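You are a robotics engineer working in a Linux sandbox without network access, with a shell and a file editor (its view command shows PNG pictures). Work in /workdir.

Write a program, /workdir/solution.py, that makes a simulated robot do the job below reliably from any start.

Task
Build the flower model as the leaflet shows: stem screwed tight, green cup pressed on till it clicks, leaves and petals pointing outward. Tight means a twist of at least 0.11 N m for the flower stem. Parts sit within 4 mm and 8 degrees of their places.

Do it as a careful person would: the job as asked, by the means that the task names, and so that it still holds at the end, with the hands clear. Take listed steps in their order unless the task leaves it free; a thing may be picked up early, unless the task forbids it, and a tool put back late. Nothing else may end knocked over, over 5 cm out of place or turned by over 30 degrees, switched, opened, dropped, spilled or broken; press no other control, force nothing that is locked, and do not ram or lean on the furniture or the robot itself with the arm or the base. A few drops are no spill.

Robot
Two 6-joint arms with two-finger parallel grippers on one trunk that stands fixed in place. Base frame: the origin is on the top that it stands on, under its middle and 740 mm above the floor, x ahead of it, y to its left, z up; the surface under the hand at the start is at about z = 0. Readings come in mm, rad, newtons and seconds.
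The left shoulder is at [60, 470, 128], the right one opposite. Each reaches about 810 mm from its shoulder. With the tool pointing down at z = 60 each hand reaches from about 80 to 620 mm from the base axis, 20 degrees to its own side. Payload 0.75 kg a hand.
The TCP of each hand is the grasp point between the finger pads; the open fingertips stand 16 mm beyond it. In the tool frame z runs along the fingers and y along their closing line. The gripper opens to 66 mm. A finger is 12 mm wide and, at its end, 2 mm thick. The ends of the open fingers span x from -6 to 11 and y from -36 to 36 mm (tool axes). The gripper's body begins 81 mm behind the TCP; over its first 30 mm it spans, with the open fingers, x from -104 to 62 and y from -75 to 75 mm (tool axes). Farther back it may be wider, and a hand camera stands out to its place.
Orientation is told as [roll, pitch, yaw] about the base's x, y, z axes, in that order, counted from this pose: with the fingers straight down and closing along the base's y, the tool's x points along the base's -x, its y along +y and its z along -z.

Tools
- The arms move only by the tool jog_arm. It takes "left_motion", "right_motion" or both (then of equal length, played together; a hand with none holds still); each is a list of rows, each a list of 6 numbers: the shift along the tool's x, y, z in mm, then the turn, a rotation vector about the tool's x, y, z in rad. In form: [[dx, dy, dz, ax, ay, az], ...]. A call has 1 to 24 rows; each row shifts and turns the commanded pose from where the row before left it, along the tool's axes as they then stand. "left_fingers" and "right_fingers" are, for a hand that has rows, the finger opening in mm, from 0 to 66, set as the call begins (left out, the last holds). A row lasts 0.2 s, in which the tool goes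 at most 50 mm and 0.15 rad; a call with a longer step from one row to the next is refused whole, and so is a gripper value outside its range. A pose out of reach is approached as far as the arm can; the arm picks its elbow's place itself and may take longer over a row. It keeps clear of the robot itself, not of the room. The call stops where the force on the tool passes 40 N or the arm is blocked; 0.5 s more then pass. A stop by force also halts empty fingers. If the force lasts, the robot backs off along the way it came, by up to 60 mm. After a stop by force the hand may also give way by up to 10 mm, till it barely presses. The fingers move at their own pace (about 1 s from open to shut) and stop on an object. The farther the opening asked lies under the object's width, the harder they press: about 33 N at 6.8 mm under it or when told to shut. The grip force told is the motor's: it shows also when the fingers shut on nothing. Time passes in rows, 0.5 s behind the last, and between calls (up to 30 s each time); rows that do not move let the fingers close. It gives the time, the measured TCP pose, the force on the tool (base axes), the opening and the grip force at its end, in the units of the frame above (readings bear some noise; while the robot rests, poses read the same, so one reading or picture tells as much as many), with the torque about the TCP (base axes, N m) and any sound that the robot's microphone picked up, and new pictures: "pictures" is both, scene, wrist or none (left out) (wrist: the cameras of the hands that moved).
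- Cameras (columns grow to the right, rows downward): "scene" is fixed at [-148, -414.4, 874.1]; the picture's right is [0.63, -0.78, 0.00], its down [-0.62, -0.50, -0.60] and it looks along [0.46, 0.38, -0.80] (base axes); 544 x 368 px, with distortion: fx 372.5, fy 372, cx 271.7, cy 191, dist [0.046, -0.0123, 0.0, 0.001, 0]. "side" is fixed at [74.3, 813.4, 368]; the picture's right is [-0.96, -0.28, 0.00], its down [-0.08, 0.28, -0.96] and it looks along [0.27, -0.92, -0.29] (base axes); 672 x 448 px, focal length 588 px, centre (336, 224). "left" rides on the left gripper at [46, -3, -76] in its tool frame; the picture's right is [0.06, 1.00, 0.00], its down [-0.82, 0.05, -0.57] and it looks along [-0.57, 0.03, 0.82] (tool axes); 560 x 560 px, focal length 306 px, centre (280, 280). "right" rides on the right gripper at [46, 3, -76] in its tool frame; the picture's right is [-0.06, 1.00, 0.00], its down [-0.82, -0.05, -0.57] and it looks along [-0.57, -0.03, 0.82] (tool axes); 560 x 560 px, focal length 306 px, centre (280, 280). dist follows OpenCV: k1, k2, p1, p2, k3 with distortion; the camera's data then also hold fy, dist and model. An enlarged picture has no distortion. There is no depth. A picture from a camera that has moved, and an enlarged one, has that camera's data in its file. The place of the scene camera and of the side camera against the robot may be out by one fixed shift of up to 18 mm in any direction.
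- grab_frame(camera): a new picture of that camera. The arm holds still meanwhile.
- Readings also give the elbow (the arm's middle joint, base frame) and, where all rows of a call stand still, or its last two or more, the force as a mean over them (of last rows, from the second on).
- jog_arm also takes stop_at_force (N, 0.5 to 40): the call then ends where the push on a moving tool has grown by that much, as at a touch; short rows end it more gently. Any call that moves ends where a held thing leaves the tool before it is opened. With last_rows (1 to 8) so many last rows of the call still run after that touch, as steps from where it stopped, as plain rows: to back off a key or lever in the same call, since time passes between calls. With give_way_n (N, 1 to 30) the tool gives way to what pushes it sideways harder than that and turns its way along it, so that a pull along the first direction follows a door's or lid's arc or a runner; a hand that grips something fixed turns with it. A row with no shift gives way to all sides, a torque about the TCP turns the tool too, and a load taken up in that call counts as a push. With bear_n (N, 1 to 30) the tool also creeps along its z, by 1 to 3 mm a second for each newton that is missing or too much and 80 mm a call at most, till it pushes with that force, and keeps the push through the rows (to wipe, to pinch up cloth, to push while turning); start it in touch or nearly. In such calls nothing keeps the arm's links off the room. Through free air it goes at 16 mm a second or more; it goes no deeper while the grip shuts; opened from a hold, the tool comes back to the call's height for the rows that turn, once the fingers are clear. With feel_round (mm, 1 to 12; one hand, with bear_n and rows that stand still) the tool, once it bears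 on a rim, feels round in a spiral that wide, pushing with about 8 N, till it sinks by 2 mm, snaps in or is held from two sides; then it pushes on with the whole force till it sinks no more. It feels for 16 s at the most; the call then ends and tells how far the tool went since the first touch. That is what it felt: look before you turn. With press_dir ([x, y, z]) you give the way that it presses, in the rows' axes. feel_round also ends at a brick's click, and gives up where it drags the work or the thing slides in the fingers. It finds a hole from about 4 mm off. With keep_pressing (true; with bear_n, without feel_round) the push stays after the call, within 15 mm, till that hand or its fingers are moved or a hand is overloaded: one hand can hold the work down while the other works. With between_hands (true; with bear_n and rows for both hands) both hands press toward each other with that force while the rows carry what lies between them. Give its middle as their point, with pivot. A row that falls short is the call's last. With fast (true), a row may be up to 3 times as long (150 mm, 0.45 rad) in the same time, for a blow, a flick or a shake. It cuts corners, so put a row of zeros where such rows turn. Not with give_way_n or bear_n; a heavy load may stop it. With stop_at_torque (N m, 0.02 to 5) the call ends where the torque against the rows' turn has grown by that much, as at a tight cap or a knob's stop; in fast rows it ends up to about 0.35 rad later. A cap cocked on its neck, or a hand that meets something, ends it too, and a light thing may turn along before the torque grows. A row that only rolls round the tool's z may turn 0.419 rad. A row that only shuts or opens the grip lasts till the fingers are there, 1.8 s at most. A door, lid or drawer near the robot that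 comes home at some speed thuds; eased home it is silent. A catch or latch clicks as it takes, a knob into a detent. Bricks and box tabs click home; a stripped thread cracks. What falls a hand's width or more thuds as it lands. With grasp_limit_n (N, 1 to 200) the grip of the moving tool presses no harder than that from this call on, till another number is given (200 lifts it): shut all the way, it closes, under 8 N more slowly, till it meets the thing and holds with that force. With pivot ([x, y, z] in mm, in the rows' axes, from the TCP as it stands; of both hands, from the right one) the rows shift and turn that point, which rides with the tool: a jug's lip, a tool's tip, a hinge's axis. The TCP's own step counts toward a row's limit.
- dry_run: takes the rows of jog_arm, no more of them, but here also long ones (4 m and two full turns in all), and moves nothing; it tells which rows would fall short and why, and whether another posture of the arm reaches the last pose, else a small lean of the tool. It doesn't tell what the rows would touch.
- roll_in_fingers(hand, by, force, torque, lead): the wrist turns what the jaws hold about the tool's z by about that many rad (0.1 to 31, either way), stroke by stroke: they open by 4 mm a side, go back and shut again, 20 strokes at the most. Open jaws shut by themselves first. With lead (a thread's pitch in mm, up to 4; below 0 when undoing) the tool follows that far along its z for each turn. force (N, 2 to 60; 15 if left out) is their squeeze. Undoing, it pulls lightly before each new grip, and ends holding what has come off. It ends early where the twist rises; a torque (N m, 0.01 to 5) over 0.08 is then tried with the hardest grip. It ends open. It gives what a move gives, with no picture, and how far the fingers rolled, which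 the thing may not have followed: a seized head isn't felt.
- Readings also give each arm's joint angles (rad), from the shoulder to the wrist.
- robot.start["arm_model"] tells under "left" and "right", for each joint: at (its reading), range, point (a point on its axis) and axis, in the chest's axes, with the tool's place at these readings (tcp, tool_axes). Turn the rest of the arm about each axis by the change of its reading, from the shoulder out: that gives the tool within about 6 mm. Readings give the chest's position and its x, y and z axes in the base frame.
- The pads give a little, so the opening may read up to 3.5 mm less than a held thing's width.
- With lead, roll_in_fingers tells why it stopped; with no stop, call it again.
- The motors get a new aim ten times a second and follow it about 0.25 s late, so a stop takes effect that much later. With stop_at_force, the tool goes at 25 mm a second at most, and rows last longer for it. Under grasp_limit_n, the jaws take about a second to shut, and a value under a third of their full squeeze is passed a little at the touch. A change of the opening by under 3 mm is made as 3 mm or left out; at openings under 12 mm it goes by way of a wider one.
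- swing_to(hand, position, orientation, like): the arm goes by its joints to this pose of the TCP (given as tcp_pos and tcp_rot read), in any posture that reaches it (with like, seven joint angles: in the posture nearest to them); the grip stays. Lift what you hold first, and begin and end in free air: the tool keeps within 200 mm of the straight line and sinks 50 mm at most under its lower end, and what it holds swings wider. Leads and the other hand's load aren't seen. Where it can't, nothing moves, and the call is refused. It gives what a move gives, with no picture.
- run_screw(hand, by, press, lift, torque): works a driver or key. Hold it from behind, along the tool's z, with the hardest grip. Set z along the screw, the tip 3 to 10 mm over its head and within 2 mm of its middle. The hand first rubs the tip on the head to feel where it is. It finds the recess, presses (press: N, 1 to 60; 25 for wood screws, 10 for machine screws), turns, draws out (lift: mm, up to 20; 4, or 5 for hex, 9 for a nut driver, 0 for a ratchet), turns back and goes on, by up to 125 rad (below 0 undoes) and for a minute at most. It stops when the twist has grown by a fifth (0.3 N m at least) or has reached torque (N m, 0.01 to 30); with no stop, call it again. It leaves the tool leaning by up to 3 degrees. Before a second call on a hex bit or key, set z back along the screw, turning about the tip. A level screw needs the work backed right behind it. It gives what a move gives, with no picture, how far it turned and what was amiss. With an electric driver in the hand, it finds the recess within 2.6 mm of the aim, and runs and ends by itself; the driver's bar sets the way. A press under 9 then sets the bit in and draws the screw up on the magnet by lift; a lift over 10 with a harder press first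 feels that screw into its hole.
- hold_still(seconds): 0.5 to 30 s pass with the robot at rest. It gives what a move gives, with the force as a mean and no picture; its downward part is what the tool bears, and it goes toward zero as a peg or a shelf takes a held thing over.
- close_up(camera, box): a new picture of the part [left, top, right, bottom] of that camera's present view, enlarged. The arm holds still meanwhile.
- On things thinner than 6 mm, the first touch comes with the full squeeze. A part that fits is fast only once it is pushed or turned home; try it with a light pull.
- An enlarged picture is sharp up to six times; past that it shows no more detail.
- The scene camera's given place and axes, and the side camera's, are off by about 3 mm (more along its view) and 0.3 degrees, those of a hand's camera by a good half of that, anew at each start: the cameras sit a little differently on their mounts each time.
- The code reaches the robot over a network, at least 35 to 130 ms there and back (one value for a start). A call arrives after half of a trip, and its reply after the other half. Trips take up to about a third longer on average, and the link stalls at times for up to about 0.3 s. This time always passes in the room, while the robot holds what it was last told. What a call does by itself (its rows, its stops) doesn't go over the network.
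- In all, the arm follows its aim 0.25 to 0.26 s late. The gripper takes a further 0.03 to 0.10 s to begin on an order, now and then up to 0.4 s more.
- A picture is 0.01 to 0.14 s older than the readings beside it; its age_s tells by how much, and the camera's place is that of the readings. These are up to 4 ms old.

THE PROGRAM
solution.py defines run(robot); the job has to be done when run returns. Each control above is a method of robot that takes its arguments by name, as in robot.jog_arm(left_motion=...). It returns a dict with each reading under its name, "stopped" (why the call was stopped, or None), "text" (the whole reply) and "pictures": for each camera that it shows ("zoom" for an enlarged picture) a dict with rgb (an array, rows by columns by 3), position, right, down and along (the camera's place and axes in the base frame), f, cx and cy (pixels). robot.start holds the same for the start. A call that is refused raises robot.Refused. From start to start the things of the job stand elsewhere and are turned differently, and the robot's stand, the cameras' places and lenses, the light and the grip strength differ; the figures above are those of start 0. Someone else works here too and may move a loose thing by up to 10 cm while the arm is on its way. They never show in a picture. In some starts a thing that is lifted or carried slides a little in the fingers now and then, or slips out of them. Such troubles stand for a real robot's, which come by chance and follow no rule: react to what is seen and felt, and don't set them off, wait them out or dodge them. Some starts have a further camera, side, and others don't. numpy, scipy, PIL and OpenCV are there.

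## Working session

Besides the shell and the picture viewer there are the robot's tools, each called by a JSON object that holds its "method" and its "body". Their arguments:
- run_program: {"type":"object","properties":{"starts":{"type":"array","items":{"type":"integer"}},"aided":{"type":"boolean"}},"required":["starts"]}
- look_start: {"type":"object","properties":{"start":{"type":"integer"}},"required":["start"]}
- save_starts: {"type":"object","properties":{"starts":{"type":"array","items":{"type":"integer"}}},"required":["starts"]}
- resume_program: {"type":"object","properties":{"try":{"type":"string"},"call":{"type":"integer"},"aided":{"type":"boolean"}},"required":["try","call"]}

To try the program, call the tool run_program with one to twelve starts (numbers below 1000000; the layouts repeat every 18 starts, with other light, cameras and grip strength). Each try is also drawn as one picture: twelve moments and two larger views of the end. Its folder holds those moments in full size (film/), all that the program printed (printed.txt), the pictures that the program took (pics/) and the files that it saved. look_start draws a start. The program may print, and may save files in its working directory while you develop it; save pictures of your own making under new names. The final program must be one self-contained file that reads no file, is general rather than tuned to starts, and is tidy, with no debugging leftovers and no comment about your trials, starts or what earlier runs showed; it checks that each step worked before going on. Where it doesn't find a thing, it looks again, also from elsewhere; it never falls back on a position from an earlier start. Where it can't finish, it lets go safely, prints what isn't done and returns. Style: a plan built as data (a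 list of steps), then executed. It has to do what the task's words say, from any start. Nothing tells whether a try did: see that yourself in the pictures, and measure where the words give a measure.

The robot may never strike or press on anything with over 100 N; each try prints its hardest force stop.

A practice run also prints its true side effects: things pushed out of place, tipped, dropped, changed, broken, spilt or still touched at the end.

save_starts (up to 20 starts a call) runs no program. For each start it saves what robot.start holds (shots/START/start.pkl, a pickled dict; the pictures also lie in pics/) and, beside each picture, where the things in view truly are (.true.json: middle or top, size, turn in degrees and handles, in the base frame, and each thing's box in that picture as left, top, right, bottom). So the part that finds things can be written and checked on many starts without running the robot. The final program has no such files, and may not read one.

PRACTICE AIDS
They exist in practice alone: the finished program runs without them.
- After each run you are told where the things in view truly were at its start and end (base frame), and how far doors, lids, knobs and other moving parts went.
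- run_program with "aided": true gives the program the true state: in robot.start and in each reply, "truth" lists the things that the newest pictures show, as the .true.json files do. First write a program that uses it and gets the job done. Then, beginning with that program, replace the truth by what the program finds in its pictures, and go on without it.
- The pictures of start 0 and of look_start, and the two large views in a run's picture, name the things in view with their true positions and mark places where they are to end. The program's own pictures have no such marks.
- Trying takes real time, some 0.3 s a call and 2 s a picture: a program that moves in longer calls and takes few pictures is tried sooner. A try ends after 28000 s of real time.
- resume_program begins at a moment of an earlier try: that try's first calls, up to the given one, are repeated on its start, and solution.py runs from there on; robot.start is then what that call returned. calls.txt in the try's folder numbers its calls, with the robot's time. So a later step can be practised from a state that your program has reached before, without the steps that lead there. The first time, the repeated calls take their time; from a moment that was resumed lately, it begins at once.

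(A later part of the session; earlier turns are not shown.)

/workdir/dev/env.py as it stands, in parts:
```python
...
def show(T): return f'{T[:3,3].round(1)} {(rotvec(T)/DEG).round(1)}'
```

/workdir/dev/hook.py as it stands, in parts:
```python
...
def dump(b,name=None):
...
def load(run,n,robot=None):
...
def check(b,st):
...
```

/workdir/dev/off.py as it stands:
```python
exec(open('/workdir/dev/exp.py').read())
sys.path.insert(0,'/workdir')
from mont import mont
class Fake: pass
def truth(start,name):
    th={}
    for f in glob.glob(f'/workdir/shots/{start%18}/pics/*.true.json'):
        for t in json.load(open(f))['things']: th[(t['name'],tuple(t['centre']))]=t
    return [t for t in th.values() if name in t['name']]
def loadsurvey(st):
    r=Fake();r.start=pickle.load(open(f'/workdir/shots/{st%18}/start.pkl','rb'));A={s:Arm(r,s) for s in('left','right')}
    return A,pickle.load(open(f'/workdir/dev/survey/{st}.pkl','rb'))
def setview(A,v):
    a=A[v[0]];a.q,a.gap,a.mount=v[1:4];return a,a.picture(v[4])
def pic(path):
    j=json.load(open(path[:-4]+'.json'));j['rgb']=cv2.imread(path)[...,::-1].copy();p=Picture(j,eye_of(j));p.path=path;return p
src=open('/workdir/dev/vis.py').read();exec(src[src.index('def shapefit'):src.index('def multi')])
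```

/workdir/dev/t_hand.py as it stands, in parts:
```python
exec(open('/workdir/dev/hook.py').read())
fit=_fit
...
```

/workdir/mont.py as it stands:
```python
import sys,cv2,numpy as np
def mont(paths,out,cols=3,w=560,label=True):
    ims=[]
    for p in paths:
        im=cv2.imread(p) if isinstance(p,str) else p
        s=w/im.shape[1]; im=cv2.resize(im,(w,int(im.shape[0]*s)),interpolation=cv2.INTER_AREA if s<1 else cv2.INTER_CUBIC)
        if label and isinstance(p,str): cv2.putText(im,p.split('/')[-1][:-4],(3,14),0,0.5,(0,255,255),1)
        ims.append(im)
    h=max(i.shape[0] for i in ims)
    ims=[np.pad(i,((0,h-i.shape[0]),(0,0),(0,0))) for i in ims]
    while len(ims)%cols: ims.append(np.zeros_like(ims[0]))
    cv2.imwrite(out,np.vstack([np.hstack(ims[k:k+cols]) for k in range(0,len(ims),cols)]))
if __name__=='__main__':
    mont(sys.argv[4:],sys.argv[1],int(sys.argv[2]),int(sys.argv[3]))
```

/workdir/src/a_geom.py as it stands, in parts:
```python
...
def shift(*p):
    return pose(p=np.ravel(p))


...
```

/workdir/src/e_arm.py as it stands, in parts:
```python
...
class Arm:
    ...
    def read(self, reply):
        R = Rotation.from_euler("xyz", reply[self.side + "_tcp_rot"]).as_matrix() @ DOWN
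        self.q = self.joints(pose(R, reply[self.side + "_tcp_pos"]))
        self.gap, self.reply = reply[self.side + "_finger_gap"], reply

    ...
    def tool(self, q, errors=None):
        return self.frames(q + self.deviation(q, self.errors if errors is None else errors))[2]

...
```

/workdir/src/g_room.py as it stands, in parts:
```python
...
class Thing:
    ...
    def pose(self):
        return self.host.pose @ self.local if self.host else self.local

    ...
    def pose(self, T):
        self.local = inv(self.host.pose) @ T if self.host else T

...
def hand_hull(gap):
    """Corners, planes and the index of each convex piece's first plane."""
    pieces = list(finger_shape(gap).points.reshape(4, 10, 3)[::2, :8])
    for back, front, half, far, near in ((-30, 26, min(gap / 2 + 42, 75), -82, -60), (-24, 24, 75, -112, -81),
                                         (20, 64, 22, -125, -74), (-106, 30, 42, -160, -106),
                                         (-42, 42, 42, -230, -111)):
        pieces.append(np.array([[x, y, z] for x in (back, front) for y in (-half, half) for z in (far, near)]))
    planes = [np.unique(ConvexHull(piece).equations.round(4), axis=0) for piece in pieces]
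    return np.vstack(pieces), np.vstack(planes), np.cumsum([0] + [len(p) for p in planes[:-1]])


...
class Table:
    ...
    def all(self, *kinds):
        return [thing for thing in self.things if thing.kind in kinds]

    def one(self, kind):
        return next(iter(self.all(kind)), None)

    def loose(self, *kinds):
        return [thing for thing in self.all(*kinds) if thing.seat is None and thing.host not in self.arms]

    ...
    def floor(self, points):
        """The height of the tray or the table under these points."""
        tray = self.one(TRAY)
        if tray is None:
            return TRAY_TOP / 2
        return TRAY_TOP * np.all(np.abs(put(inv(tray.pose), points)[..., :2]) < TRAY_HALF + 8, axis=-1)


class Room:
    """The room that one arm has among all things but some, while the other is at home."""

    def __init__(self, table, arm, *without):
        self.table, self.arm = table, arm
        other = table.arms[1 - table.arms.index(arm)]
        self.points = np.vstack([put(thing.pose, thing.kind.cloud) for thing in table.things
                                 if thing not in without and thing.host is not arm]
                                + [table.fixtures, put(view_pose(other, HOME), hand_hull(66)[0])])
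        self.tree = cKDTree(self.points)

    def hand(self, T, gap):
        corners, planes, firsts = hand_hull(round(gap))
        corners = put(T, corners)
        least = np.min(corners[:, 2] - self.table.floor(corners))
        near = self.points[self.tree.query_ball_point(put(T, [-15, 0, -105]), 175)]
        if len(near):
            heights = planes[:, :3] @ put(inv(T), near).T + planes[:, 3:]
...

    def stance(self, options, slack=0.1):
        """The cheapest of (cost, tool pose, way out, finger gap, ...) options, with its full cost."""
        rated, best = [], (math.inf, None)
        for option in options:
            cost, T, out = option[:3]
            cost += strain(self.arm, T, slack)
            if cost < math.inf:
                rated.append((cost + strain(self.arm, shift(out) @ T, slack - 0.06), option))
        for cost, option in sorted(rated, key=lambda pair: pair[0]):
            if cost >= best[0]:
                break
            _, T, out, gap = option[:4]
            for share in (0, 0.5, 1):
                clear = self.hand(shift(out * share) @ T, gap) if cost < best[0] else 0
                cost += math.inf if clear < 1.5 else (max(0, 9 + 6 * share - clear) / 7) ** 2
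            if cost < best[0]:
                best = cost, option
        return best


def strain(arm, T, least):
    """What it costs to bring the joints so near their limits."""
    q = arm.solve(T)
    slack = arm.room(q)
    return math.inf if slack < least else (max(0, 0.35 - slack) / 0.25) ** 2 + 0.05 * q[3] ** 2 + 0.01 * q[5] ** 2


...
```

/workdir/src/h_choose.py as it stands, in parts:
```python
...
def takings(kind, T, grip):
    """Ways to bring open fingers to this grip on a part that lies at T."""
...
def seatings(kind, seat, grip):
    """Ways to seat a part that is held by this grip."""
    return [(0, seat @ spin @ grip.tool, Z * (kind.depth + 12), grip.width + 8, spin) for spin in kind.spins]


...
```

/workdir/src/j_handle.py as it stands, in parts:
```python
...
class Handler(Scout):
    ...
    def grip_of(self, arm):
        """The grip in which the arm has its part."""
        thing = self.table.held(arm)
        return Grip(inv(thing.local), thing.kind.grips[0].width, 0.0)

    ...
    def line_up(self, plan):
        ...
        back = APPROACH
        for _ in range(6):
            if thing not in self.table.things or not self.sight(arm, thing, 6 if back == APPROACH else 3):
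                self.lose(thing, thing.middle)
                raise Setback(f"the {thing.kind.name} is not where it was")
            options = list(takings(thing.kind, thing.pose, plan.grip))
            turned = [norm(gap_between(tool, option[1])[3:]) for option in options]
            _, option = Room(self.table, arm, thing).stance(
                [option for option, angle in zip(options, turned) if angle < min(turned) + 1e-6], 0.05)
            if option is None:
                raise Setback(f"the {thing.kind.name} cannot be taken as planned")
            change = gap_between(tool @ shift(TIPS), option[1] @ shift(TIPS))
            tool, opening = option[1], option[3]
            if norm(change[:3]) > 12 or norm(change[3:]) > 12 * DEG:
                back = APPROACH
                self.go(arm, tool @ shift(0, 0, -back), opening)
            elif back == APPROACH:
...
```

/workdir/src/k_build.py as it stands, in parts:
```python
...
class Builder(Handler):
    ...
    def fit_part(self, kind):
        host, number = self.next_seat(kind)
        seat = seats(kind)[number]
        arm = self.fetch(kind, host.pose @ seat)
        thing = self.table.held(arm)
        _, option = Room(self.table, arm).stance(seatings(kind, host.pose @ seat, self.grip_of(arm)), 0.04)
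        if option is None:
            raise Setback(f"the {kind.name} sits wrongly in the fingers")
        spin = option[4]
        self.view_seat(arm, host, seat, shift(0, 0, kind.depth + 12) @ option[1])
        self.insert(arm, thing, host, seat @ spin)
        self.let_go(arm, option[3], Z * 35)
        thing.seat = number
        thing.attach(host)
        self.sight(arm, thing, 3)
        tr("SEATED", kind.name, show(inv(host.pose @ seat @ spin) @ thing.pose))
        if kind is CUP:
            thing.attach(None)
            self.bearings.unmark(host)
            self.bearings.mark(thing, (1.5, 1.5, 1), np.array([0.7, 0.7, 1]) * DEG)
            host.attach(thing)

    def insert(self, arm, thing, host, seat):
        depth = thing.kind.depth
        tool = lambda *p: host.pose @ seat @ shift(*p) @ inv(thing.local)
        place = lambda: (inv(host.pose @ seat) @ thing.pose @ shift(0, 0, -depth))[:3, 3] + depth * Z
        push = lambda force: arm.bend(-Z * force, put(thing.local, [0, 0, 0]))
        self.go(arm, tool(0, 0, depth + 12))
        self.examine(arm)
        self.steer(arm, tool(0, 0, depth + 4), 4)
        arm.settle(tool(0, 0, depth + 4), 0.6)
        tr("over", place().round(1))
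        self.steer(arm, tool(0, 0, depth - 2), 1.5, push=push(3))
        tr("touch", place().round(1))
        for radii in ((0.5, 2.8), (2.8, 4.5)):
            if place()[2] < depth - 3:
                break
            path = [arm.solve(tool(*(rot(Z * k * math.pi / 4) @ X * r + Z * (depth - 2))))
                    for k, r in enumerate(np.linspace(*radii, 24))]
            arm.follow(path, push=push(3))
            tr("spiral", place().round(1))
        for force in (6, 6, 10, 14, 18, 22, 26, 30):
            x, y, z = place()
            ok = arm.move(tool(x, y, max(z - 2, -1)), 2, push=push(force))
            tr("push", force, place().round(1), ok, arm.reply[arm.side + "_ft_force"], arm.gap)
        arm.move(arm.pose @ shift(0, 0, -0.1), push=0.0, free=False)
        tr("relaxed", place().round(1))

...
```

{"method": "resume_program", "body": {"try": "023_start0", "call": 195}}

```text
start 0: the program crashed; ended at 337 s after 49 calls; force stops 0; side effects: none; picture: runs/028_start0/film.png
truly, at the start (base frame, mm): flower model base middle [338.0, -11.0, 26.0], turned 87.0 degrees; model petal middle [213.0, 347.0, 5.0], turned 25.0 degrees; model petal middle [345.0, 284.0, 35.0], turned -90.0 degrees; model petal middle [430.0, 284.0, 35.0], turned -90.0 degrees; model petal middle [300.0, 164.0, 35.0], turned -90.0 degrees; model petal middle [390.0, 164.0, 35.0], turned -90.0 degrees; model leaf middle [460.0, -340.0, 41.0], turned -90.0 degrees; model leaf middle [341.0, -431.0, 3.0], turned -166.0 degrees; model stamen middle [253.0, -195.0, 44.0], turned -90.0 degrees; model stamen middle [253.0, -237.0, 44.0], turned -90.0 degrees; model stamen middle [253.0, -279.0, 44.0], turned -90.0 degrees; model stamen middle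 [253.0, -321.0, 44.0], turned -90.0 degrees; model stamen middle [253.0, -363.0, 44.0], turned -90.0 degrees; model pistil middle [278.0, -137.0, 47.0], turned 37.0 degrees; flower stem middle [305.0, -230.0, 67.0], turned -90.0 degrees; sepal cup middle [400.0, -195.0, 34.0], turned -90.0 degrees
truly, at the end (base frame, mm): flower model base middle [338.0, -11.0, 26.0], turned 86.0 degrees; model petal middle [213.0, 347.0, 5.0], turned 25.0 degrees; model petal middle [345.0, 284.0, 35.0], turned -90.0 degrees; model petal middle [430.0, 284.0, 35.0], turned -90.0 degrees; model petal middle [300.0, 164.0, 35.0], turned -90.0 degrees; model petal middle [390.0, 164.0, 35.0], turned -90.0 degrees; model leaf middle [372.0, 67.0, 50.0], turned 66.0 degrees; model leaf middle [341.0, -431.0, 3.0], turned -166.0 degrees; model stamen middle [253.0, -195.0, 44.0], turned -90.0 degrees; model stamen middle [253.0, -237.0, 44.0], turned -90.0 degrees; model stamen middle [253.0, -279.0, 44.0], turned -90.0 degrees; model stamen middle [253.0, -321.0, 44.0], turned -90.0 degrees; model stamen middle [253.0, -363.0, 44.0], turned -90.0 degrees; model pistil middle [278.0, -137.0, 47.0], turned 37.0 degrees; flower stem middle [338.0, -11.0, 91.0], turned -149.0 degrees; sepal cup middle [400.0, -195.0, 34.0], turned -90.0 degrees
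Traceback (most recent call last):
  File "solution.py", line 5, in run
    b.fit_part(k);dump(b,k.name)
    ~~~~~~~~~~^^^
  File "/workdir/src/k_build.py", line 49, in fit_part
    arm = self.fetch(kind, host.pose @ seat)
  File "/workdir/src/j_handle.py", line 150, in fetch
    raise Setback(f"no {kind.name} can be taken to its seat")
<run_path>.Setback: no leaf can be taken to its seat
```

```bash
cd /workdir; grep -v "    k " runs/028_start0/trace.txt | tail -24; tail -16 runs/028_start0/calls.log | cut -c1-200; rm -f v/*.png; cp runs/028_start0/o0244_leaf.jpg v/a.jpg; ls runs/028_start0
```

```text
198  fit spot leaf 0.98 276 [ 459.4 -295.3   22.9] tilt 2.8 d [-3.  -3.   5.5] [-0.1 -0.9 -0.1]
201  fit spot leaf 0.96 278 [ 460.2 -295.    22.8] tilt 2.8 d [-0.2  0.8 -0.1] [0.3 0.1 0.1]
207  fit examine fingers 0.92 124 [ 459.7 -295.2   52.4] tilt 3.4 d [-0.6  0.5 -0. ] [ 2.6 -0.2  1. ]
214  fit spot leaf 0.96 232 [ 102.8 -182.7   11.8] tilt 35.4 d [-0.  -0.2 -0.7] [-1.8  0.7 -0.3]
218  fit spot leaf 0.99 205 [ 102.8 -178.1   11. ] tilt 34.9 d [3.6 2.4 1.7] [ 1.2 -0.5  0.9]
221  fit spot leaf 0.99 208 [ 102.7 -178.3   11.2] tilt 35.0 d [-0.3 -0.1 -0. ] [0.1 0.1 0.2]
225  fit examine fingers 1.00 178 [ 102.2 -179.1   38.6] tilt 35.0 d [-0.5 -0.  -0.1] [-0.3  0.1  0.3]
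227  fit spot base 0.99 66 [338.  -11.   32.2] tilt 0.0 d [-0.  -0.3 -0.2] [-0.1  0.1 -0.7]
229  fit examine fingers 0.98 180 [352.2  24.1  58.2] tilt 0.5 d [-0.1  0.1 -0.1] [ 0.2 -0.1 -0. ]
231 over [ 0.1  0.7 18. ]
232 touch [0.  1.4 9. ]
233 push 6 [-0.   1.9  6.6] True [6.7, -9.3, 1.2] 12.4
234 push 6 [-0.1  1.9  4.2] True [7.7, -11.7, 0.8] 12.4
235 push 10 [ 0.   2.3 -0.6] True [2.4, -4.5, 12.5] 12.4
236 push 14 [-0.1  2.2 -0.6] True [8.6, -11.8, 8.3] 12.4
237 push 18 [ 0.1  2.3 -0.7] True [-3.1, 2.9, 15.9] 12.4
238 push 22 [-0.   2.3 -0.6] True [8.3, -13.8, 13.2] 12.4
239 push 26 [ 0.   2.3 -0.7] True [-2.2, 1.1, 20.5] 12.4
240 push 30 [ 0.1  2.4 -0.7] True [3.3, -6.8, 27.2] 12.4
241 relaxed [-0.   2.4 -0.7]
244  fit spot leaf 1.00 249 [353.5  25.7  32.1] tilt 3.9 d [-0.1 -1.8  0.5] [-0.1  4.   0.2]
244 SEATED leaf [-0.1  0.6 -0.2] [-0.1  4.   0.1]
244 STATE leaf
229 t=None close_up {'camera': 'left', 'box': [107, 0, 560, 453]} 
230 t=323.1 jog_arm {'left_motion': 3} pos [353.5, 25.0, 69.8] F [0.0, -1.7, 2.9] M [0.19, 0.09, -0.08] gap 12.4 32.6 | 
231 t=323.9 jog_arm {'left_motion': 1} pos [354.1, 25.8, 70.1] F [-6.4, 8.1, -1.5] M [-0.1, -0.18, 0.02] gap 12.4 32.6 | 
232 t=325.4 jog_arm {'left_motion': 5} pos [353.3, 25.8, 61.1] F [0.9, -2.0, 3.9] M [0.11, 0.16, -0.01] gap 12.4 32.9 | 
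233 t=326.4 jog_arm {'left_motion': 2} pos [352.7, 26.0, 58.7] F [6.7, -9.3, 1.2] M [0.1, 0.05, -0.03] gap 12.4 32.5 | 
234 t=327.4 jog_arm {'left_motion': 2} pos [352.6, 26.0, 56.3] F [7.7, -11.7, 0.8] M [0.13, 0.04, -0.06] gap 12.4 32.3 | 
235 t=328.4 jog_arm {'left_motion': 2} pos [352.5, 26.2, 51.5] F [2.4, -4.5, 12.5] M [0.15, -0.03, -0.08] gap 12.4 32.7 | 
236 t=329.2 jog_arm {'left_motion': 1} pos [352.3, 26.3, 51.5] F [8.6, -11.8, 8.3] M [0.07, 0.06, -0.03] gap 12.4 32.9 | 
237 t=330.0 jog_arm {'left_motion': 1} pos [352.4, 26.3, 51.4] F [-3.1, 2.9, 15.9] M [-0.2, -0.28, 0.09] gap 12.4 32.5 | 
238 t=331.0 jog_arm {'left_motion': 2} pos [352.1, 26.4, 51.5] F [8.3, -13.8, 13.2] M [0.02, 0.21, 0.05] gap 12.4 32.7 | 
239 t=331.9 jog_arm {'left_motion': 2} pos [352.2, 26.3, 51.4] F [-2.2, 1.1, 20.5] M [-0.44, -0.13, 0.15] gap 12.4 32.9 | 
240 t=332.9 jog_arm {'left_motion': 2} pos [352.2, 26.4, 51.4] F [3.3, -6.8, 27.2] M [-0.2, -0.22, 0.11] gap 12.4 33.1 | 
241 t=333.7 jog_arm {'left_motion': 1} pos [352.3, 26.4, 51.4] F [2.4, -2.3, 7.3] M [0.15, -0.08, -0.08] gap 12.4 32.9 | 
242 t=335.1 jog_arm {'left_motion': 1, 'left_fingers': 22.0} pos [352.5, 26.4, 51.5] F [1.4, -0.8, 0.3] M [0.1, 0.16, -0.04] gap 22.4 0.0 | 
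243 t=336.7 jog_arm {'left_motion': 5} pos [353.6, 26.7, 87.1] F [0.5, -0.6, -4.8] M [-0.2, -0.09, 0.07] gap 22.4 0.1 | 
244 t=None close_up {'camera': 'left', 'box': [152, 0, 459, 307]} 
calls.log
calls.txt
film
film.png
o0198_leaf.jpg
o0201_leaf.jpg
o0207_fingers.jpg
o0214_leaf.jpg
o0218_leaf.jpg
o0221_leaf.jpg
o0225_fingers.jpg
o0227_base.jpg
o0229_fingers.jpg
o0244_leaf.jpg
pics
printed.txt
solution.py
start.pkl
state0244.pkl
trace.txt
```

```bash
cd /tmp/w; cat > t1.py <<'EOF'
exec(open('/workdir/dev/hook.py').read())
b=load('028_start0',244);print(check(b,0))
t=b.table.loose(LEAF)[0];print(show(t.pose),t.failures, put(t.pose,LEAF.cloud)[:,2].min())
for arm in b.arms:
    room=Room(b.table,arm,t)
    for g in LEAF.all_grips:
        for o in takings(LEAF,t.pose,g):
            if o[0]<0.5 and strain(arm,o[1],0.1)<9: print(arm.side,round(g.cost,2),o[1][:3,2].round(2),round(strain(arm,o[1],0.1),2),round(room.hand(o[1],o[3]),1),round(room.hand(shift(o[2])@o[1],o[3]),1))
EOF
python3 t1.py
```

```text
 base(0,-0,0) cup(7,-2,-2) leaf(-88,407,9 t1 y156) stem(33,219,24) peta(1,-1,-2 t-0 y-0) peta(1,-2,-2 t-0 y-0) pist(0,-1,-1) leaf(-1,-2,-6 t-0 y-1) peta(0,-1,-1 t1 y-0) peta(-1,-2,1 t-0 y-1) peta(1,-0,1 t0 y-1) tray[345. -32.]/-0.1 leaflet[522.  36.]/-1.6 stam(4,1,2) stam(5,1,3) stam(5,0,4) stam(5,0,3) stam(4,3,-1) missing []
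[ 386.8 -421.8    5.7] [  50.2    6.4 -159.7] 0 -7.425371918807892
right 6.85 [-0.63 -0.14 -0.77] 0.0 -1.3 28.4
right 4.6 [-0.41 -0.09 -0.91] 0.0 -0.2 35.0
right 2.85 [-0.17 -0.03 -0.98] 0.0 1.0 41.8
right 1.6 [ 0.08  0.03 -1.  ] 0.0 1.5 44.8
right 0.85 [ 0.33  0.09 -0.94] 0.39 0.2 36.8
```

```bash
cd /workdir; python3 - <<'EOF'
p='src/g_room.py';s=open(p).read()
s=s.replace('''        self.tree = cKDTree(self.points)

    def hand(self, T, gap):
        corners, planes, firsts = hand_hull(round(gap))
        corners = put(T, corners)
        least = np.min(corners[:, 2] - self.table.floor(corners))''','''        self.tree = cKDTree(self.points)
        feet = [min(put(thing.pose, thing.kind.shape.points), key=lambda point: point[2]) for thing in without]
        self.sunk = max([0.0] + [table.floor(foot) - foot[2] for foot in feet])

    def hand(self, T, gap):
        corners, planes, firsts = hand_hull(round(gap))
        corners = put(T, corners)
        least = np.min(corners[:, 2] - self.table.floor(corners)) + self.sunk''')
s=s.replace('''    """The room that one arm has among all things but some, while the other is at home."""
''','''    """The room that one arm has among all things but some, while the other is at home.
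    Where those seem to lie under the floor, the floor is taken to be that much lower."""
''')
open(p,'w').write(s)
EOF
cat > solution.py <<'EOF'
exec(open('/workdir/dev/hook.py').read())
def run(robot):
    b=load('028_start0',244,robot)
    for k in (LEAF,CUP):
        b.fit_part(k);dump(b,k.name)
EOF
```

```text
(no output)
```

{"method": "resume_program", "body": {"try": "028_start0", "call": 244}}

```text
start 0: the program crashed; ended at 371 s after 26 calls; force stops 0; side effects: none; picture: runs/029_start0/film.png
truly, at the start (base frame, mm): flower model base middle [338.0, -11.0, 26.0], turned 87.0 degrees; model petal middle [213.0, 347.0, 5.0], turned 25.0 degrees; model petal middle [345.0, 284.0, 35.0], turned -90.0 degrees; model petal middle [430.0, 284.0, 35.0], turned -90.0 degrees; model petal middle [300.0, 164.0, 35.0], turned -90.0 degrees; model petal middle [390.0, 164.0, 35.0], turned -90.0 degrees; model leaf middle [460.0, -340.0, 41.0], turned -90.0 degrees; model leaf middle [341.0, -431.0, 3.0], turned -166.0 degrees; model stamen middle [253.0, -195.0, 44.0], turned -90.0 degrees; model stamen middle [253.0, -237.0, 44.0], turned -90.0 degrees; model stamen middle [253.0, -279.0, 44.0], turned -90.0 degrees; model stamen middle [253.0, -321.0, 44.0], turned -90.0 degrees; model stamen middle [253.0, -363.0, 44.0], turned -90.0 degrees; model pistil middle [278.0, -137.0, 47.0], turned 37.0 degrees; flower stem middle [305.0, -230.0, 67.0], turned -90.0 degrees; sepal cup middle [400.0, -195.0, 34.0], turned -90.0 degrees
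truly, at the end (base frame, mm): flower model base middle [338.0, -11.0, 26.0], turned 86.0 degrees; model petal middle [213.0, 347.0, 5.0], turned 25.0 degrees; model petal middle [345.0, 284.0, 35.0], turned -90.0 degrees; model petal middle [430.0, 284.0, 35.0], turned -90.0 degrees; model petal middle [300.0, 164.0, 35.0], turned -90.0 degrees; model petal middle [390.0, 164.0, 35.0], turned -90.0 degrees; model leaf middle [372.0, 67.0, 50.0], turned 66.0 degrees; model leaf middle [115.0, -286.0, 3.0], turned 152.0 degrees; model stamen middle [253.0, -195.0, 44.0], turned -90.0 degrees; model stamen middle [253.0, -237.0, 44.0], turned -90.0 degrees; model stamen middle [253.0, -279.0, 44.0], turned -90.0 degrees; model stamen middle [253.0, -321.0, 44.0], turned -90.0 degrees; model stamen middle [253.0, -363.0, 44.0], turned -90.0 degrees; model pistil middle [278.0, -137.0, 47.0], turned 37.0 degrees; flower stem middle [338.0, -11.0, 91.0], turned -149.0 degrees; sepal cup middle [400.0, -195.0, 34.0], turned -90.0 degrees
Traceback (most recent call last):
  File "solution.py", line 5, in run
    b.fit_part(k);dump(b,k.name)
    ~~~~~~~~~~^^^
  File "/workdir/src/k_build.py", line 49, in fit_part
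    arm = self.fetch(kind, host.pose @ seat)
  File "/workdir/src/j_handle.py", line 141, in fetch
    self.take(plan)
    ~~~~~~~~~^^^^^^
  File "/workdir/src/j_handle.py", line 71, in take
    self.line_up(plan)
    ~~~~~~~~~~~~^^^^^^
  File "/workdir/src/j_handle.py", line 51, in line_up
    raise Setback(f"the {thing.kind.name} cannot be taken as planned")
<run_path>.Setback: the leaf cannot be taken as planned
```

```bash
cd /workdir; grep -v "    k " runs/029_start0/trace.txt | tail -24; tail -8 runs/029_start0/calls.log | cut -c1-200
```

```text
248  fit spot leaf 1.00 218 [ 388.8 -419.7   10.4] tilt 34.2 d [-4.7 -1.6  2.5] [-0.1 -0.7  0. ]
251  fit spot leaf 1.00 214 [ 388.9 -419.6   10.8] tilt 34.5 d [-0.2 -0.1  0.2] [ 0.3  0.3 -0.1]
257  fit examine fingers 0.90 175 [ 387.5 -419.7   39.7] tilt 34.4 d [-1.6  0.1  0.2] [-0.1  0.5 -0.1]
263  fit spot leaf 1.00 224 [ 159.2 -313.     8.7] tilt 33.8 d [ 2.4  0.2 -3.8] [-0.1 -1.6 -0.1]
267  fit spot leaf 1.00 230 [ 161.9 -314.2   12.7] tilt 34.2 d [-4.6 -0.2  1.6] [-0.5  0.4 -0.1]
270  fit spot leaf 0.98 240 [ 161.5 -313.8   11.3] tilt 34.3 d [ 1.3 -0.1 -0.8] [-0.1  0.2  0.1]
263 t=None close_up {'camera': 'right', 'box': [120, 0, 408, 288]} 
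264 t=367.8 jog_arm {'right_motion': 24, 'right_fingers': 32.0} pos [111.3, -290.6, 109.9] F [2.2, -5.4, -0.5] M [0.1, 0.17, 0.0] gap 32.4 0.0 | 
265 t=368.8 jog_arm {'right_motion': 2} pos [112.0, -291.3, 48.5] F [-2.0, 1.2, 2.5] M [-0.12, -0.04, -0.1] gap 32.4 0.1 | 
266 t=None grab_frame {'camera': 'right'} 
267 t=None close_up {'camera': 'right', 'box': [109, 140, 452, 483]} 
268 t=369.9 jog_arm {'right_motion': 1, 'right_fingers': 32.0} pos [113.5, -292.4, 50.9] F [-2.0, 5.7, -5.3] M [0.08, 0.21, 0.0] gap 32.4 0.0 | 
269 t=371.0 jog_arm {'right_motion': 3} pos [133.4, -302.5, 35.8] F [-0.3, 1.6, 4.3] M [-0.14, -0.11, -0.17] gap 32.4 0.0 | 
270 t=None close_up {'camera': 'right', 'box': [79, 151, 488, 560]} 
```

```bash
cd /workdir; python3 - <<'EOF'
p='src/g_room.py';s=open(p).read()
s=s.replace('''    def stance(self, options, slack=0.1):
        """The cheapest of (cost, tool pose, way out, finger gap, ...) options, with its full cost."""''','''    def stance(self, options, slack=0.1, least=1.5):
        """The cheapest of (cost, tool pose, way out, finger gap, ...) options, with its full cost.
        The joints keep slack rad from their limits, and the hand keeps least mm from all things."""''')
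s=s.replace("math.inf if clear < 1.5 else","math.inf if clear < least else")
s=s.replace("clear = self.hand(shift(out * share) @ T, gap) if cost < best[0] else 0","clear = self.hand(shift(out * share) @ T, gap) if cost < best[0] else -99")
open(p,'w').write(s)
p='src/j_handle.py';s=open(p).read()
s=s.replace("if angle < min(turned) + 1e-6], 0.05)","if angle < min(turned) + 1e-6], 0.05, -1)")
open(p,'w').write(s)
p='src/k_build.py';s=open(p).read()
s=s.replace("self.grip_of(arm)), 0.04)","self.grip_of(arm)), 0.04, -1)")
s=s.replace('''        place = lambda: (inv(host.pose @ seat) @ thing.pose @ shift(0, 0, -depth))[:3, 3] + depth * Z
''','''        lead = Z * thing.kind.shape.points[:, 2].min()
        place = lambda: put(inv(host.pose @ seat) @ thing.pose, lead) - lead
''')
open(p,'w').write(s)
EOF
cat > /tmp/w/t1.py <<'EOF'
exec(open('/workdir/dev/hook.py').read())
b=load('028_start0',244)
host=b.table.one(BASE)
for seat in LEAF_SEATS[::-1]:
  for arm in b.arms:
    room=Room(b.table,arm,*b.table.all(LEAF))
    for g in LEAF.grips:
        for o in seatings(LEAF,host.pose@seat,g):
            if strain(arm,o[1],0.1)<9: print(arm.side,round(g.cost,2),g.tool[:3,2].round(2),g.tool[:3,0].round(2),round(strain(arm,o[1],0.1),2),round(room.hand(o[1],o[3]),1),round(room.hand(shift(o[2])@o[1],o[3]),1))
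  print()
EOF
cd /tmp/w; python3 t1.py
```

```text
right 0.44 [-0.34  0.   -0.94] [-0.94  0.    0.34] 0.05 4.5 19.2
right 0.69 [-0.42  0.   -0.91] [-0.91  0.    0.42] 0.05 4.4 18.3
right 0.62 [-0.07  0.   -1.  ] [ 1.   -0.   -0.07] 0.01 2.6 4.0
right 0.69 [-0.16  0.   -0.99] [ 0.99 -0.   -0.16] 0.01 3.8 8.3
right 0.82 [-0.24  0.   -0.97] [ 0.97 -0.   -0.24] 0.01 4.3 13.5
right 1.04 [-0.34  0.   -0.94] [ 0.94 -0.   -0.34] 0.02 4.5 19.1
right 1.29 [-0.42  0.   -0.91] [ 0.91 -0.   -0.42] 0.03 4.4 20.5

left 0.44 [-0.34  0.   -0.94] [-0.94  0.    0.34] 0.04 4.5 19.3
left 0.69 [-0.42  0.   -0.91] [-0.91  0.    0.42] 0.04 4.3 18.4
left 0.62 [-0.07  0.   -1.  ] [ 1.   -0.   -0.07] 0.01 2.7 4.0
left 0.69 [-0.16  0.   -0.99] [ 0.99 -0.   -0.16] 0.01 3.9 8.4
left 0.82 [-0.24  0.   -0.97] [ 0.97 -0.   -0.24] 0.02 4.1 13.6
left 1.04 [-0.34  0.   -0.94] [ 0.94 -0.   -0.34] 0.02 4.5 19.2
left 1.29 [-0.42  0.   -0.91] [ 0.91 -0.   -0.42] 0.03 4.3 20.6
```

{"method": "resume_program", "body": {"try": "028_start0", "call": 244}}

```text
start 0: the program crashed; ended at 379 s after 33 calls; force stops 1, the hardest at 48 N; side effects: none; picture: runs/030_start0/film.png
truly, at the start (base frame, mm): flower model base middle [338.0, -11.0, 26.0], turned 87.0 degrees; model petal middle [213.0, 347.0, 5.0], turned 25.0 degrees; model petal middle [345.0, 284.0, 35.0], turned -90.0 degrees; model petal middle [430.0, 284.0, 35.0], turned -90.0 degrees; model petal middle [300.0, 164.0, 35.0], turned -90.0 degrees; model petal middle [390.0, 164.0, 35.0], turned -90.0 degrees; model leaf middle [460.0, -340.0, 41.0], turned -90.0 degrees; model leaf middle [341.0, -431.0, 3.0], turned -166.0 degrees; model stamen middle [253.0, -195.0, 44.0], turned -90.0 degrees; model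 stamen middle [253.0, -237.0, 44.0], turned -90.0 degrees; model stamen middle [253.0, -279.0, 44.0], turned -90.0 degrees; model stamen middle [253.0, -321.0, 44.0], turned -90.0 degrees; model stamen middle [253.0, -363.0, 44.0], turned -90.0 degrees; model pistil middle [278.0, -137.0, 47.0], turned 37.0 degrees; flower stem middle [305.0, -230.0, 67.0], turned -90.0 degrees; sepal cup middle [400.0, -195.0, 34.0], turned -90.0 degrees
truly, at the end (base frame, mm): flower model base middle [338.0, -11.0, 26.0], turned 86.0 degrees; model petal middle [213.0, 347.0, 5.0], turned 25.0 degrees; model petal middle [345.0, 284.0, 35.0], turned -90.0 degrees; model petal middle [430.0, 284.0, 35.0], turned -90.0 degrees; model petal middle [300.0, 164.0, 35.0], turned -90.0 degrees; model petal middle [390.0, 164.0, 35.0], turned -90.0 degrees; model leaf middle [372.0, 67.0, 50.0], turned 66.0 degrees; model leaf middle [115.0, -283.0, 3.0], turned 154.0 degrees; model stamen middle [253.0, -195.0, 44.0], turned -90.0 degrees; model stamen middle [253.0, -237.0, 44.0], turned -90.0 degrees; model stamen middle [253.0, -279.0, 44.0], turned -90.0 degrees; model stamen middle [253.0, -321.0, 44.0], turned -90.0 degrees; model stamen middle [253.0, -363.0, 44.0], turned -90.0 degrees; model pistil middle [278.0, -137.0, 47.0], turned 37.0 degrees; flower stem middle [338.0, -11.0, 91.0], turned -149.0 degrees; sepal cup middle [400.0, -195.0, 34.0], turned -90.0 degrees
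Traceback (most recent call last):
  File "solution.py", line 5, in run
    b.fit_part(k);dump(b,k.name)
    ~~~~~~~~~~^^^
  File "/workdir/src/k_build.py", line 49, in fit_part
    arm = self.fetch(kind, host.pose @ seat)
  File "/workdir/src/j_handle.py", line 141, in fetch
    self.take(plan)
    ~~~~~~~~~^^^^^^
  File "/workdir/src/j_handle.py", line 78, in take
    raise Setback(f"the fingers missed the {thing.kind.name}")
<run_path>.Setback: the fingers missed the leaf
```

```bash
cd /workdir; grep -v "    k " runs/030_start0/trace.txt | tail -8; tail -16 runs/030_start0/calls.log | cut -c1-260; rm -f v/*; ls runs/030_start0/film; python3 mont.py v/a.png 2 780 runs/030_start0/o0270_leaf.jpg $(ls runs/030_start0/film/* | tail -5 | head -3)
```

```text
248  fit spot leaf 1.00 218 [ 388.9 -420.5   10.3] tilt 34.3 d [-4.6 -0.9  2.5] [ 0.4 -0.7  0.2]
251  fit spot leaf 1.00 215 [ 388.8 -419.8   10.6] tilt 34.5 d [-0.1 -0.6  0.2] [-0.4  0.3 -0.2]
257  fit examine fingers 0.92 206 [ 387.4 -420.6   40.8] tilt 34.6 d [-0.1  0.1  0.3] [ 0.1  0.1 -0.2]
263  fit spot leaf 1.00 220 [ 159.1 -312.8    9.1] tilt 33.9 d [ 1.9 -0.6 -3.6] [-0.2 -1.1 -0.2]
267  fit spot leaf 1.00 226 [ 161.  -314.4   12.6] tilt 34.1 d [-4.   0.5  1.5] [-0.5  0.2 -0.2]
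270  fit spot leaf 0.99 243 [ 161.3 -313.8   11.6] tilt 34.4 d [ 0.6 -0.7 -0.8] [-0.2  0.3  0.3]
262 t=362.3 jog_arm {'right_motion': 6} pos [138.2, -305.8, 74.6] F [0.8, -0.5, -5.6] M [0.21, -0.06, 0.08] gap 32.4 0.0 | 
263 t=None close_up {'camera': 'right', 'box': [119, 0, 404, 285]} 
264 t=367.9 jog_arm {'right_motion': 24, 'right_fingers': 32.0} pos [111.2, -291.1, 109.9] F [2.3, -4.7, -1.0] M [0.14, 0.19, 0.0] gap 32.4 0.0 | 
265 t=368.9 jog_arm {'right_motion': 2} pos [112.3, -291.5, 48.7] F [-0.2, 1.3, 2.9] M [-0.13, -0.06, -0.13] gap 32.4 0.0 | 
266 t=None grab_frame {'camera': 'right'} 
267 t=None close_up {'camera': 'right', 'box': [110, 141, 453, 484]} 
268 t=370.0 jog_arm {'right_motion': 1, 'right_fingers': 32.0} pos [112.6, -292.7, 50.5] F [-1.4, 6.2, -4.2] M [0.11, 0.19, -0.02] gap 32.4 0.1 | 
269 t=371.2 jog_arm {'right_motion': 3} pos [133.1, -302.7, 36.1] F [-1.1, 1.0, 1.5] M [-0.13, -0.1, -0.15] gap 32.4 0.1 | 
270 t=None close_up {'camera': 'right', 'box': [79, 150, 489, 560]} 
271 t=372.2 jog_arm {'right_motion': 1} pos [132.2, -302.8, 34.3] F [-0.5, 1.5, 3.7] M [-0.14, -0.05, -0.15] gap 32.4 0.0 | 
272 t=373.6 jog_arm {'right_motion': 4} pos [140.6, -303.7, 26.1] F [-6.3, 1.9, 25.8] M [1.5, 3.55, 0.14] gap 32.4 0.0 | 
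273 t=374.5 jog_arm {'right_motion': 1} pos [140.9, -303.4, 25.2] F [-10.9, 7.2, 33.7] M [1.66, 4.68, -0.16] gap 32.4 0.0 | 
274 t=375.3 jog_arm {'right_motion': 1} pos [141.0, -303.3, 25.2] F [-13.7, 8.8, 36.2] M [2.0, 5.4, -0.14] gap 32.4 0.1 | 
275 t=376.1 jog_arm {'right_motion': 1, 'grasp_limit_n': 200, 'right_fingers': 0.0} pos [141.8, -303.4, 26.8] F [0.0, 1.4, 6.1] M [0.26, 0.82, -0.02] gap 26.7 0.1 | stops so far: 1, the hardest at 48 N | stopped in row 1 (right hand): the force on the tool pas
276 t=377.1 jog_arm {'right_motion': 1, 'right_fingers': 32.0} pos [141.8, -303.4, 26.8] F [0.1, 3.5, 3.0] M [0.11, 0.44, -0.04] gap 31.6 0.1 | stops so far: 1, the hardest at 48 N
277 t=378.9 jog_arm {'right_motion': 6} pos [105.0, -284.0, 55.1] F [1.1, -0.8, -6.7] M [0.18, 0.07, 0.13] gap 31.6 0.1 | stops so far: 1, the hardest at 48 N
00_337s.png
01_337s.png
02_357s.png
03_357s.png
04_357s.png
05_357s.png
06_376s.png
07_376s.png
08_376s.png
09_376s.png
10_379s.png
11_379s.png
```

View /workdir/v/a.png

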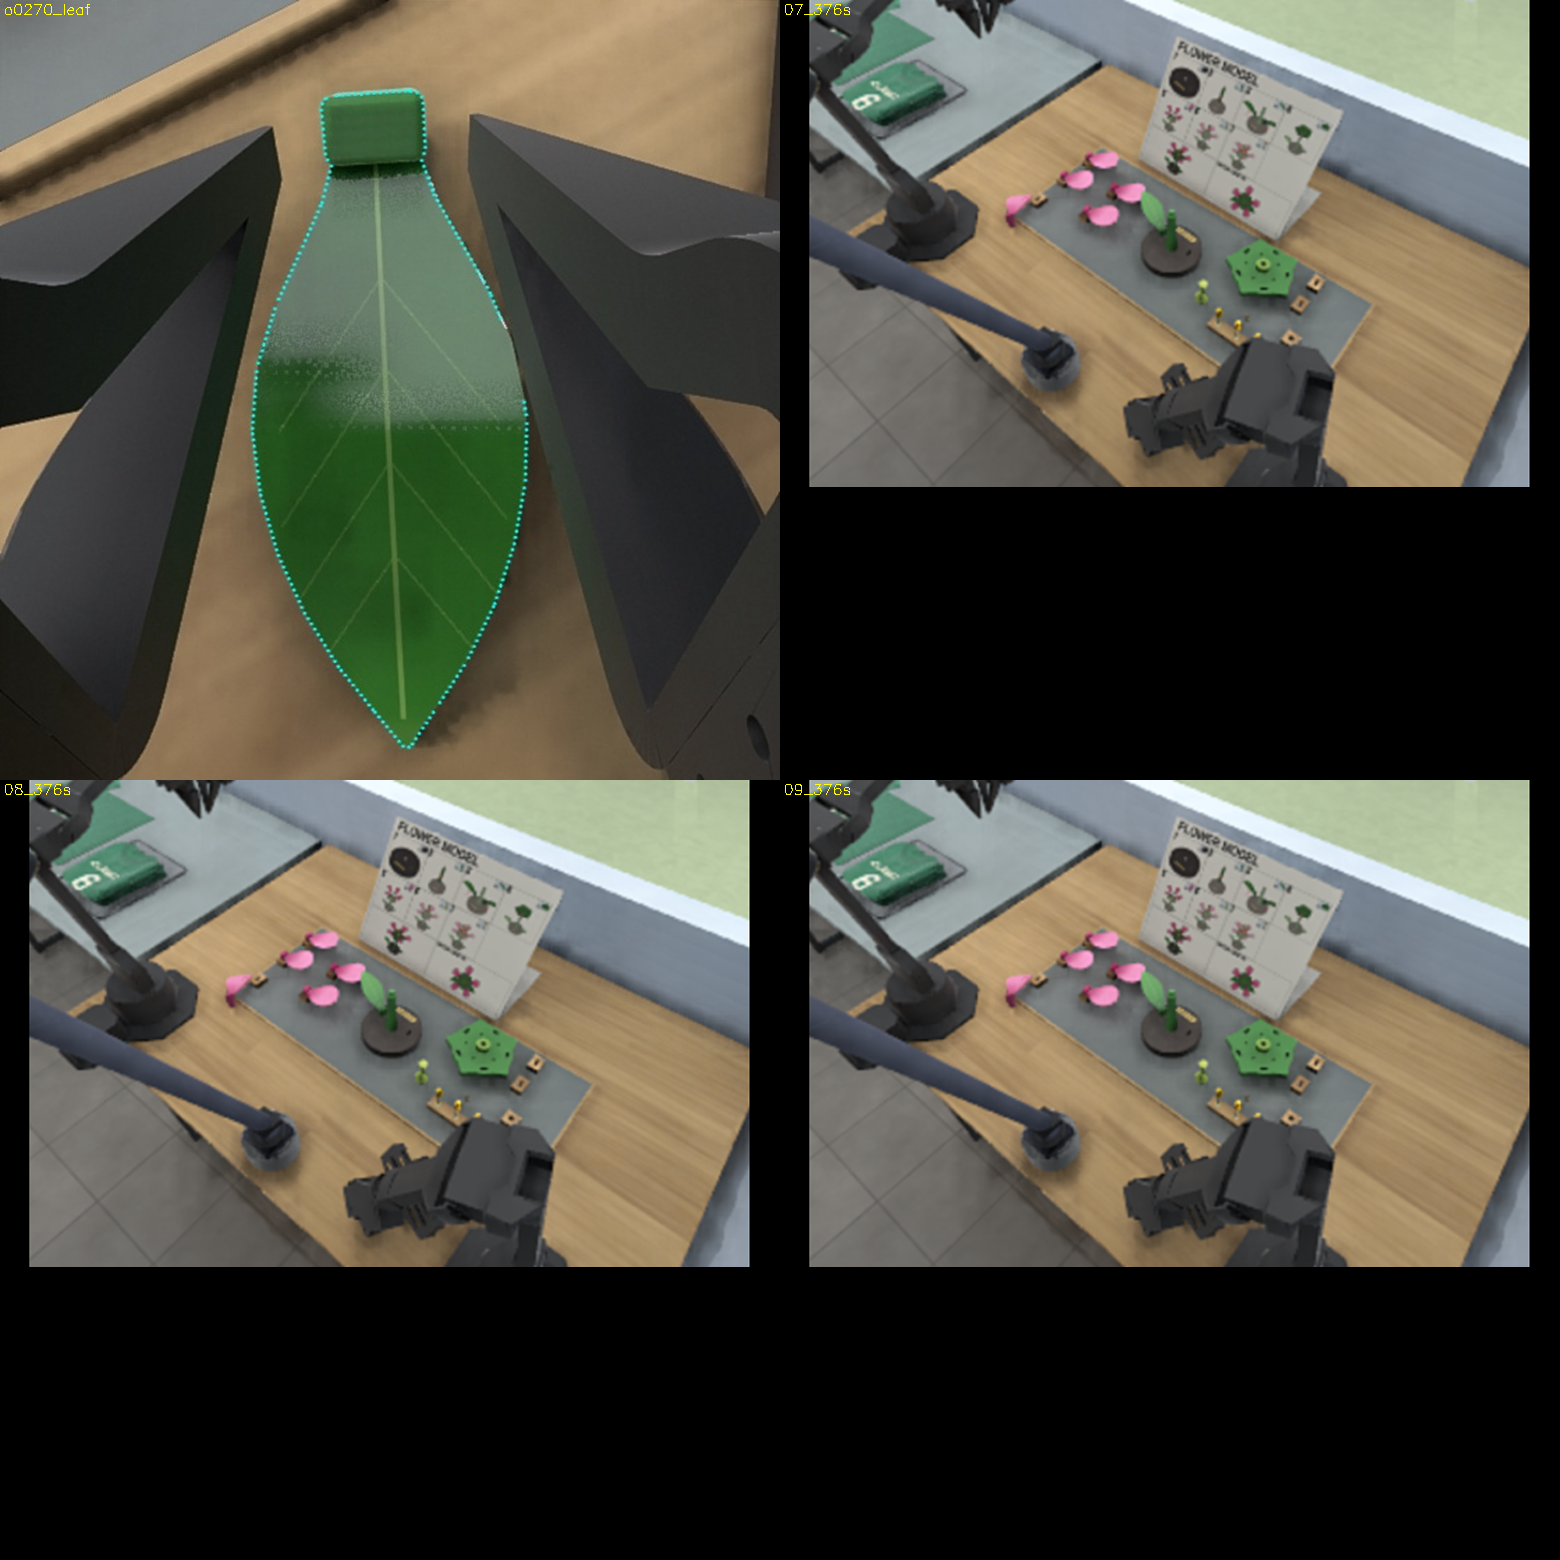

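```bash
cd /workdir; python3 - <<'EOF'
p='src/g_room.py';s=open(p).read()
s=s.replace("(-106, 30, 42, -160, -106)","(-109, 30, 42, -160, -100)")
open(p,'w').write(s)
EOF
cat dev/t_plan.py; cd /tmp/w; (timeout 550 python3 /workdir/dev/t_plan.py 0 1 2 3 4 5 6 7 8 > p1.txt 2>&1 &) ; timeout 550 python3 /workdir/dev/t_plan.py 9 10 11 12 13 14 15 16 17 > p2.txt 2>&1; sleep 15; cat p1.txt p2.txt | cut -c1-330
```

```text
exec(open('/workdir/dev/off.py').read())
MID={'petal':[40,0,13],'leaf':[44,0,20.5],'stamen':[0,0,21],'pistil':[0,0,25],'stem':[0,0,58.5],'cup':[-7,0,-11],'base':[0,0,-6]}
def world(st):
    r=Fake();r.start=pickle.load(open(f'/workdir/shots/{st%18}/start.pkl','rb'));arms=[Arm(r,s) for s in('left','right')]
    for a,s in zip(arms,(1,-1)): a.q=a.solve(tool_pose([359,s*496,330],-s*85*DEG))
    tb=Table(arms)
    for k in(BASE,CUP,STEM,LEAF,PETAL,PISTIL,STAMEN):
        for t in truth(st,k.name):
            T=shift(t['centre'])@turn(Z,(t['yaw']-90*(k is BASE)+90*(k is CUP))*DEG)@turn(Y,t['tilt']*DEG)@shift(-np.array(MID[k.name]))
            tb.things.append(Thing(k,T))
    s=tb.one(STEM).pose[:3,3];tb.things+=[Thing(TRAY,shift(s[0]+40,s[1]+200,8)),Thing(BOARD,shift(s[0]+225,0,0))]
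    return tb
def build(tb,verbose=False):
    base=tb.one(BASE);out=[]
    for kind in(STEM,LEAF,CUP,PETAL,PISTIL,STAMEN):
        host=base if kind in(STEM,LEAF,CUP) else tb.one(CUP);s=kind.name+':'
        far=np.mean([t.middle for t in tb.loose(kind)],0);sh=min(tb.arms,key=lambda a:norm(a.shoulder-far)).shoulder
        for seat in sorted(seats(kind),key=lambda S:-norm((host.pose@S)[:3,3]-sh)):
            S=host.pose@seat;h=choose(tb,tb.loose(kind),kind.grips,lambda room,g:room.stance(seatings(kind,S,g))[0])
            if h is None:
                th=tb.loose(kind)[0];t0=time.time();pl=lay_bys(tb,th,S);t1=time.time()
                h=choose(tb,[th],kind.all_grips,lambda room,g:room.stance(layings(kind,pl,g))[0]) if pl else None
                s+=f' R[{len(pl)},{h and round(h.cost)},{t1-t0:.0f}+{time.time()-t1:.0f}s]'
            else: th=h.thing;s+=' %.0f'%h.cost
            th.local=seat;th.host=host;th.seat=seat
        out.append(s)
    return '  '.join(out)
if __name__=='__main__':
  for st in map(int,sys.argv[1:]):
    tb=world(st);t0=time.time();p=tb.one(BASE).pose[:3,3]
    print(st,[round(norm((p-a.shoulder)[:2])) for a in tb.arms],build(tb),'%.0fs'%(time.time()-t0))
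0 [556, 537] stem: 0  leaf: R[288,2,2+0s] R[238,3,2+0s]  cup: 0  petal: 2 3 R[300,2,1+0s] 2 1  pistil: 2  stamen: 1 2 1 0 0 7s
1 [442, 651] stem: 1  leaf: R[205,2,1+0s] R[205,2,2+0s]  cup: 1  petal: 0 0 1 1 2  pistil: 2  stamen: 0 1 1 2 1 5s
2 [432, 618] stem: 1  leaf: R[228,2,2+0s] R[300,2,1+0s]  cup: 1  petal: 0 0 1 1 2  pistil: 2  stamen: 1 1 2 1 1 6s
3 [572, 490] stem: 0  leaf: 2 1  cup: 0  petal: 2 4 R[300,1,1+0s] 1 2  pistil: 3  stamen: 1 1 0 0 0 5s
4 [541, 536] stem: 0  leaf: 1 1  cup: 0  petal: 2 3 5 1 1  pistil: 1  stamen: 2 3 1 0 0 2s
5 [510, 556] stem: 0  leaf: 8 1  cup: 0  petal: 1 2 1 1 1  pistil: 1  stamen: 2 2 2 0 0 2s
6 [485, 511] stem: 0  leaf: R[59,2,1+0s] 1  cup: 0  petal: 1 1 1 1 1  pistil: 1  stamen: 1 2 1 0 0 3s
7 [535, 495] stem: 0  leaf: 1 1  cup: 0  petal: 2 2 4 1 1  pistil: R[40,10,6+0s]  stamen: 1 1 0 0 1 8s
8 [534, 558] stem: 0  leaf: R[173,2,2+0s] 1  cup: 0  petal: 2 2 2 1 1  pistil: 1  stamen: 2 3 1 1 0 4s
9 [425, 627] stem: 1  leaf: R[272,2,2+0s] 2  cup: 1  petal: 0 1 1 1 1  pistil: 2  stamen: 0 1 2 1 1 3s
10 [547, 572] stem: 0  leaf: 2 1  cup: 0  petal: 2 2 R[266,1,1+0s] 2 1  pistil: R[40,11,2+0s]  stamen: 2 3 1 1 0 5s
11 [504, 516] stem: 0  leaf: 3 1  cup: 0  petal: 1 1 1 1 1  pistil: 1  stamen: 1 1 1 0 0 1s
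12 [478, 506] stem: 0  leaf: 3 1  cup: 0  petal: 1 1 1 1 1  pistil: 3  stamen: 1 1 0 0 1 4s
13 [454, 576] stem: 0  leaf: R[177,2,2+0s] 1  cup: 0  petal: 1 0 1 1 1  pistil: 2  stamen: 2 2 2 0 0 5s
14 [548, 560] stem: 0  leaf: R[244,2,1+0s] 1  cup: 0  petal: 2 3 R[300,1,2+0s] 2 1  pistil: 1  stamen: 2 3 1 0 0 6s
15 [567, 538] stem: 0  leaf: 2 2  cup: 0  petal: 2 4 R[300,1,1+0s] 2 2  pistil: 1  stamen: 2 2 1 0 0 3s
16 [467, 552] stem: 0  leaf: R[271,2,2+0s] 1  cup: 0  petal: 1 1 1 1 1  pistil: 1  stamen: 2 2 2 0 0 7s
17 [479, 545] stem: 0  leaf: R[243,2,2+0s] 1  cup: 0  petal: 1 1 1 1 1  pistil: 1  stamen: 2 3 1 0 0 5s
```

```bash
cd /workdir; cat > solution.py <<'EOF'
exec(open('/workdir/dev/hook.py').read())
def run(robot):
    b=load('028_start0',244,robot)
    for k in (LEAF,CUP,PETAL):
        b.fit_part(k);dump(b,k.name)
EOF
```

```text
(no output)
```

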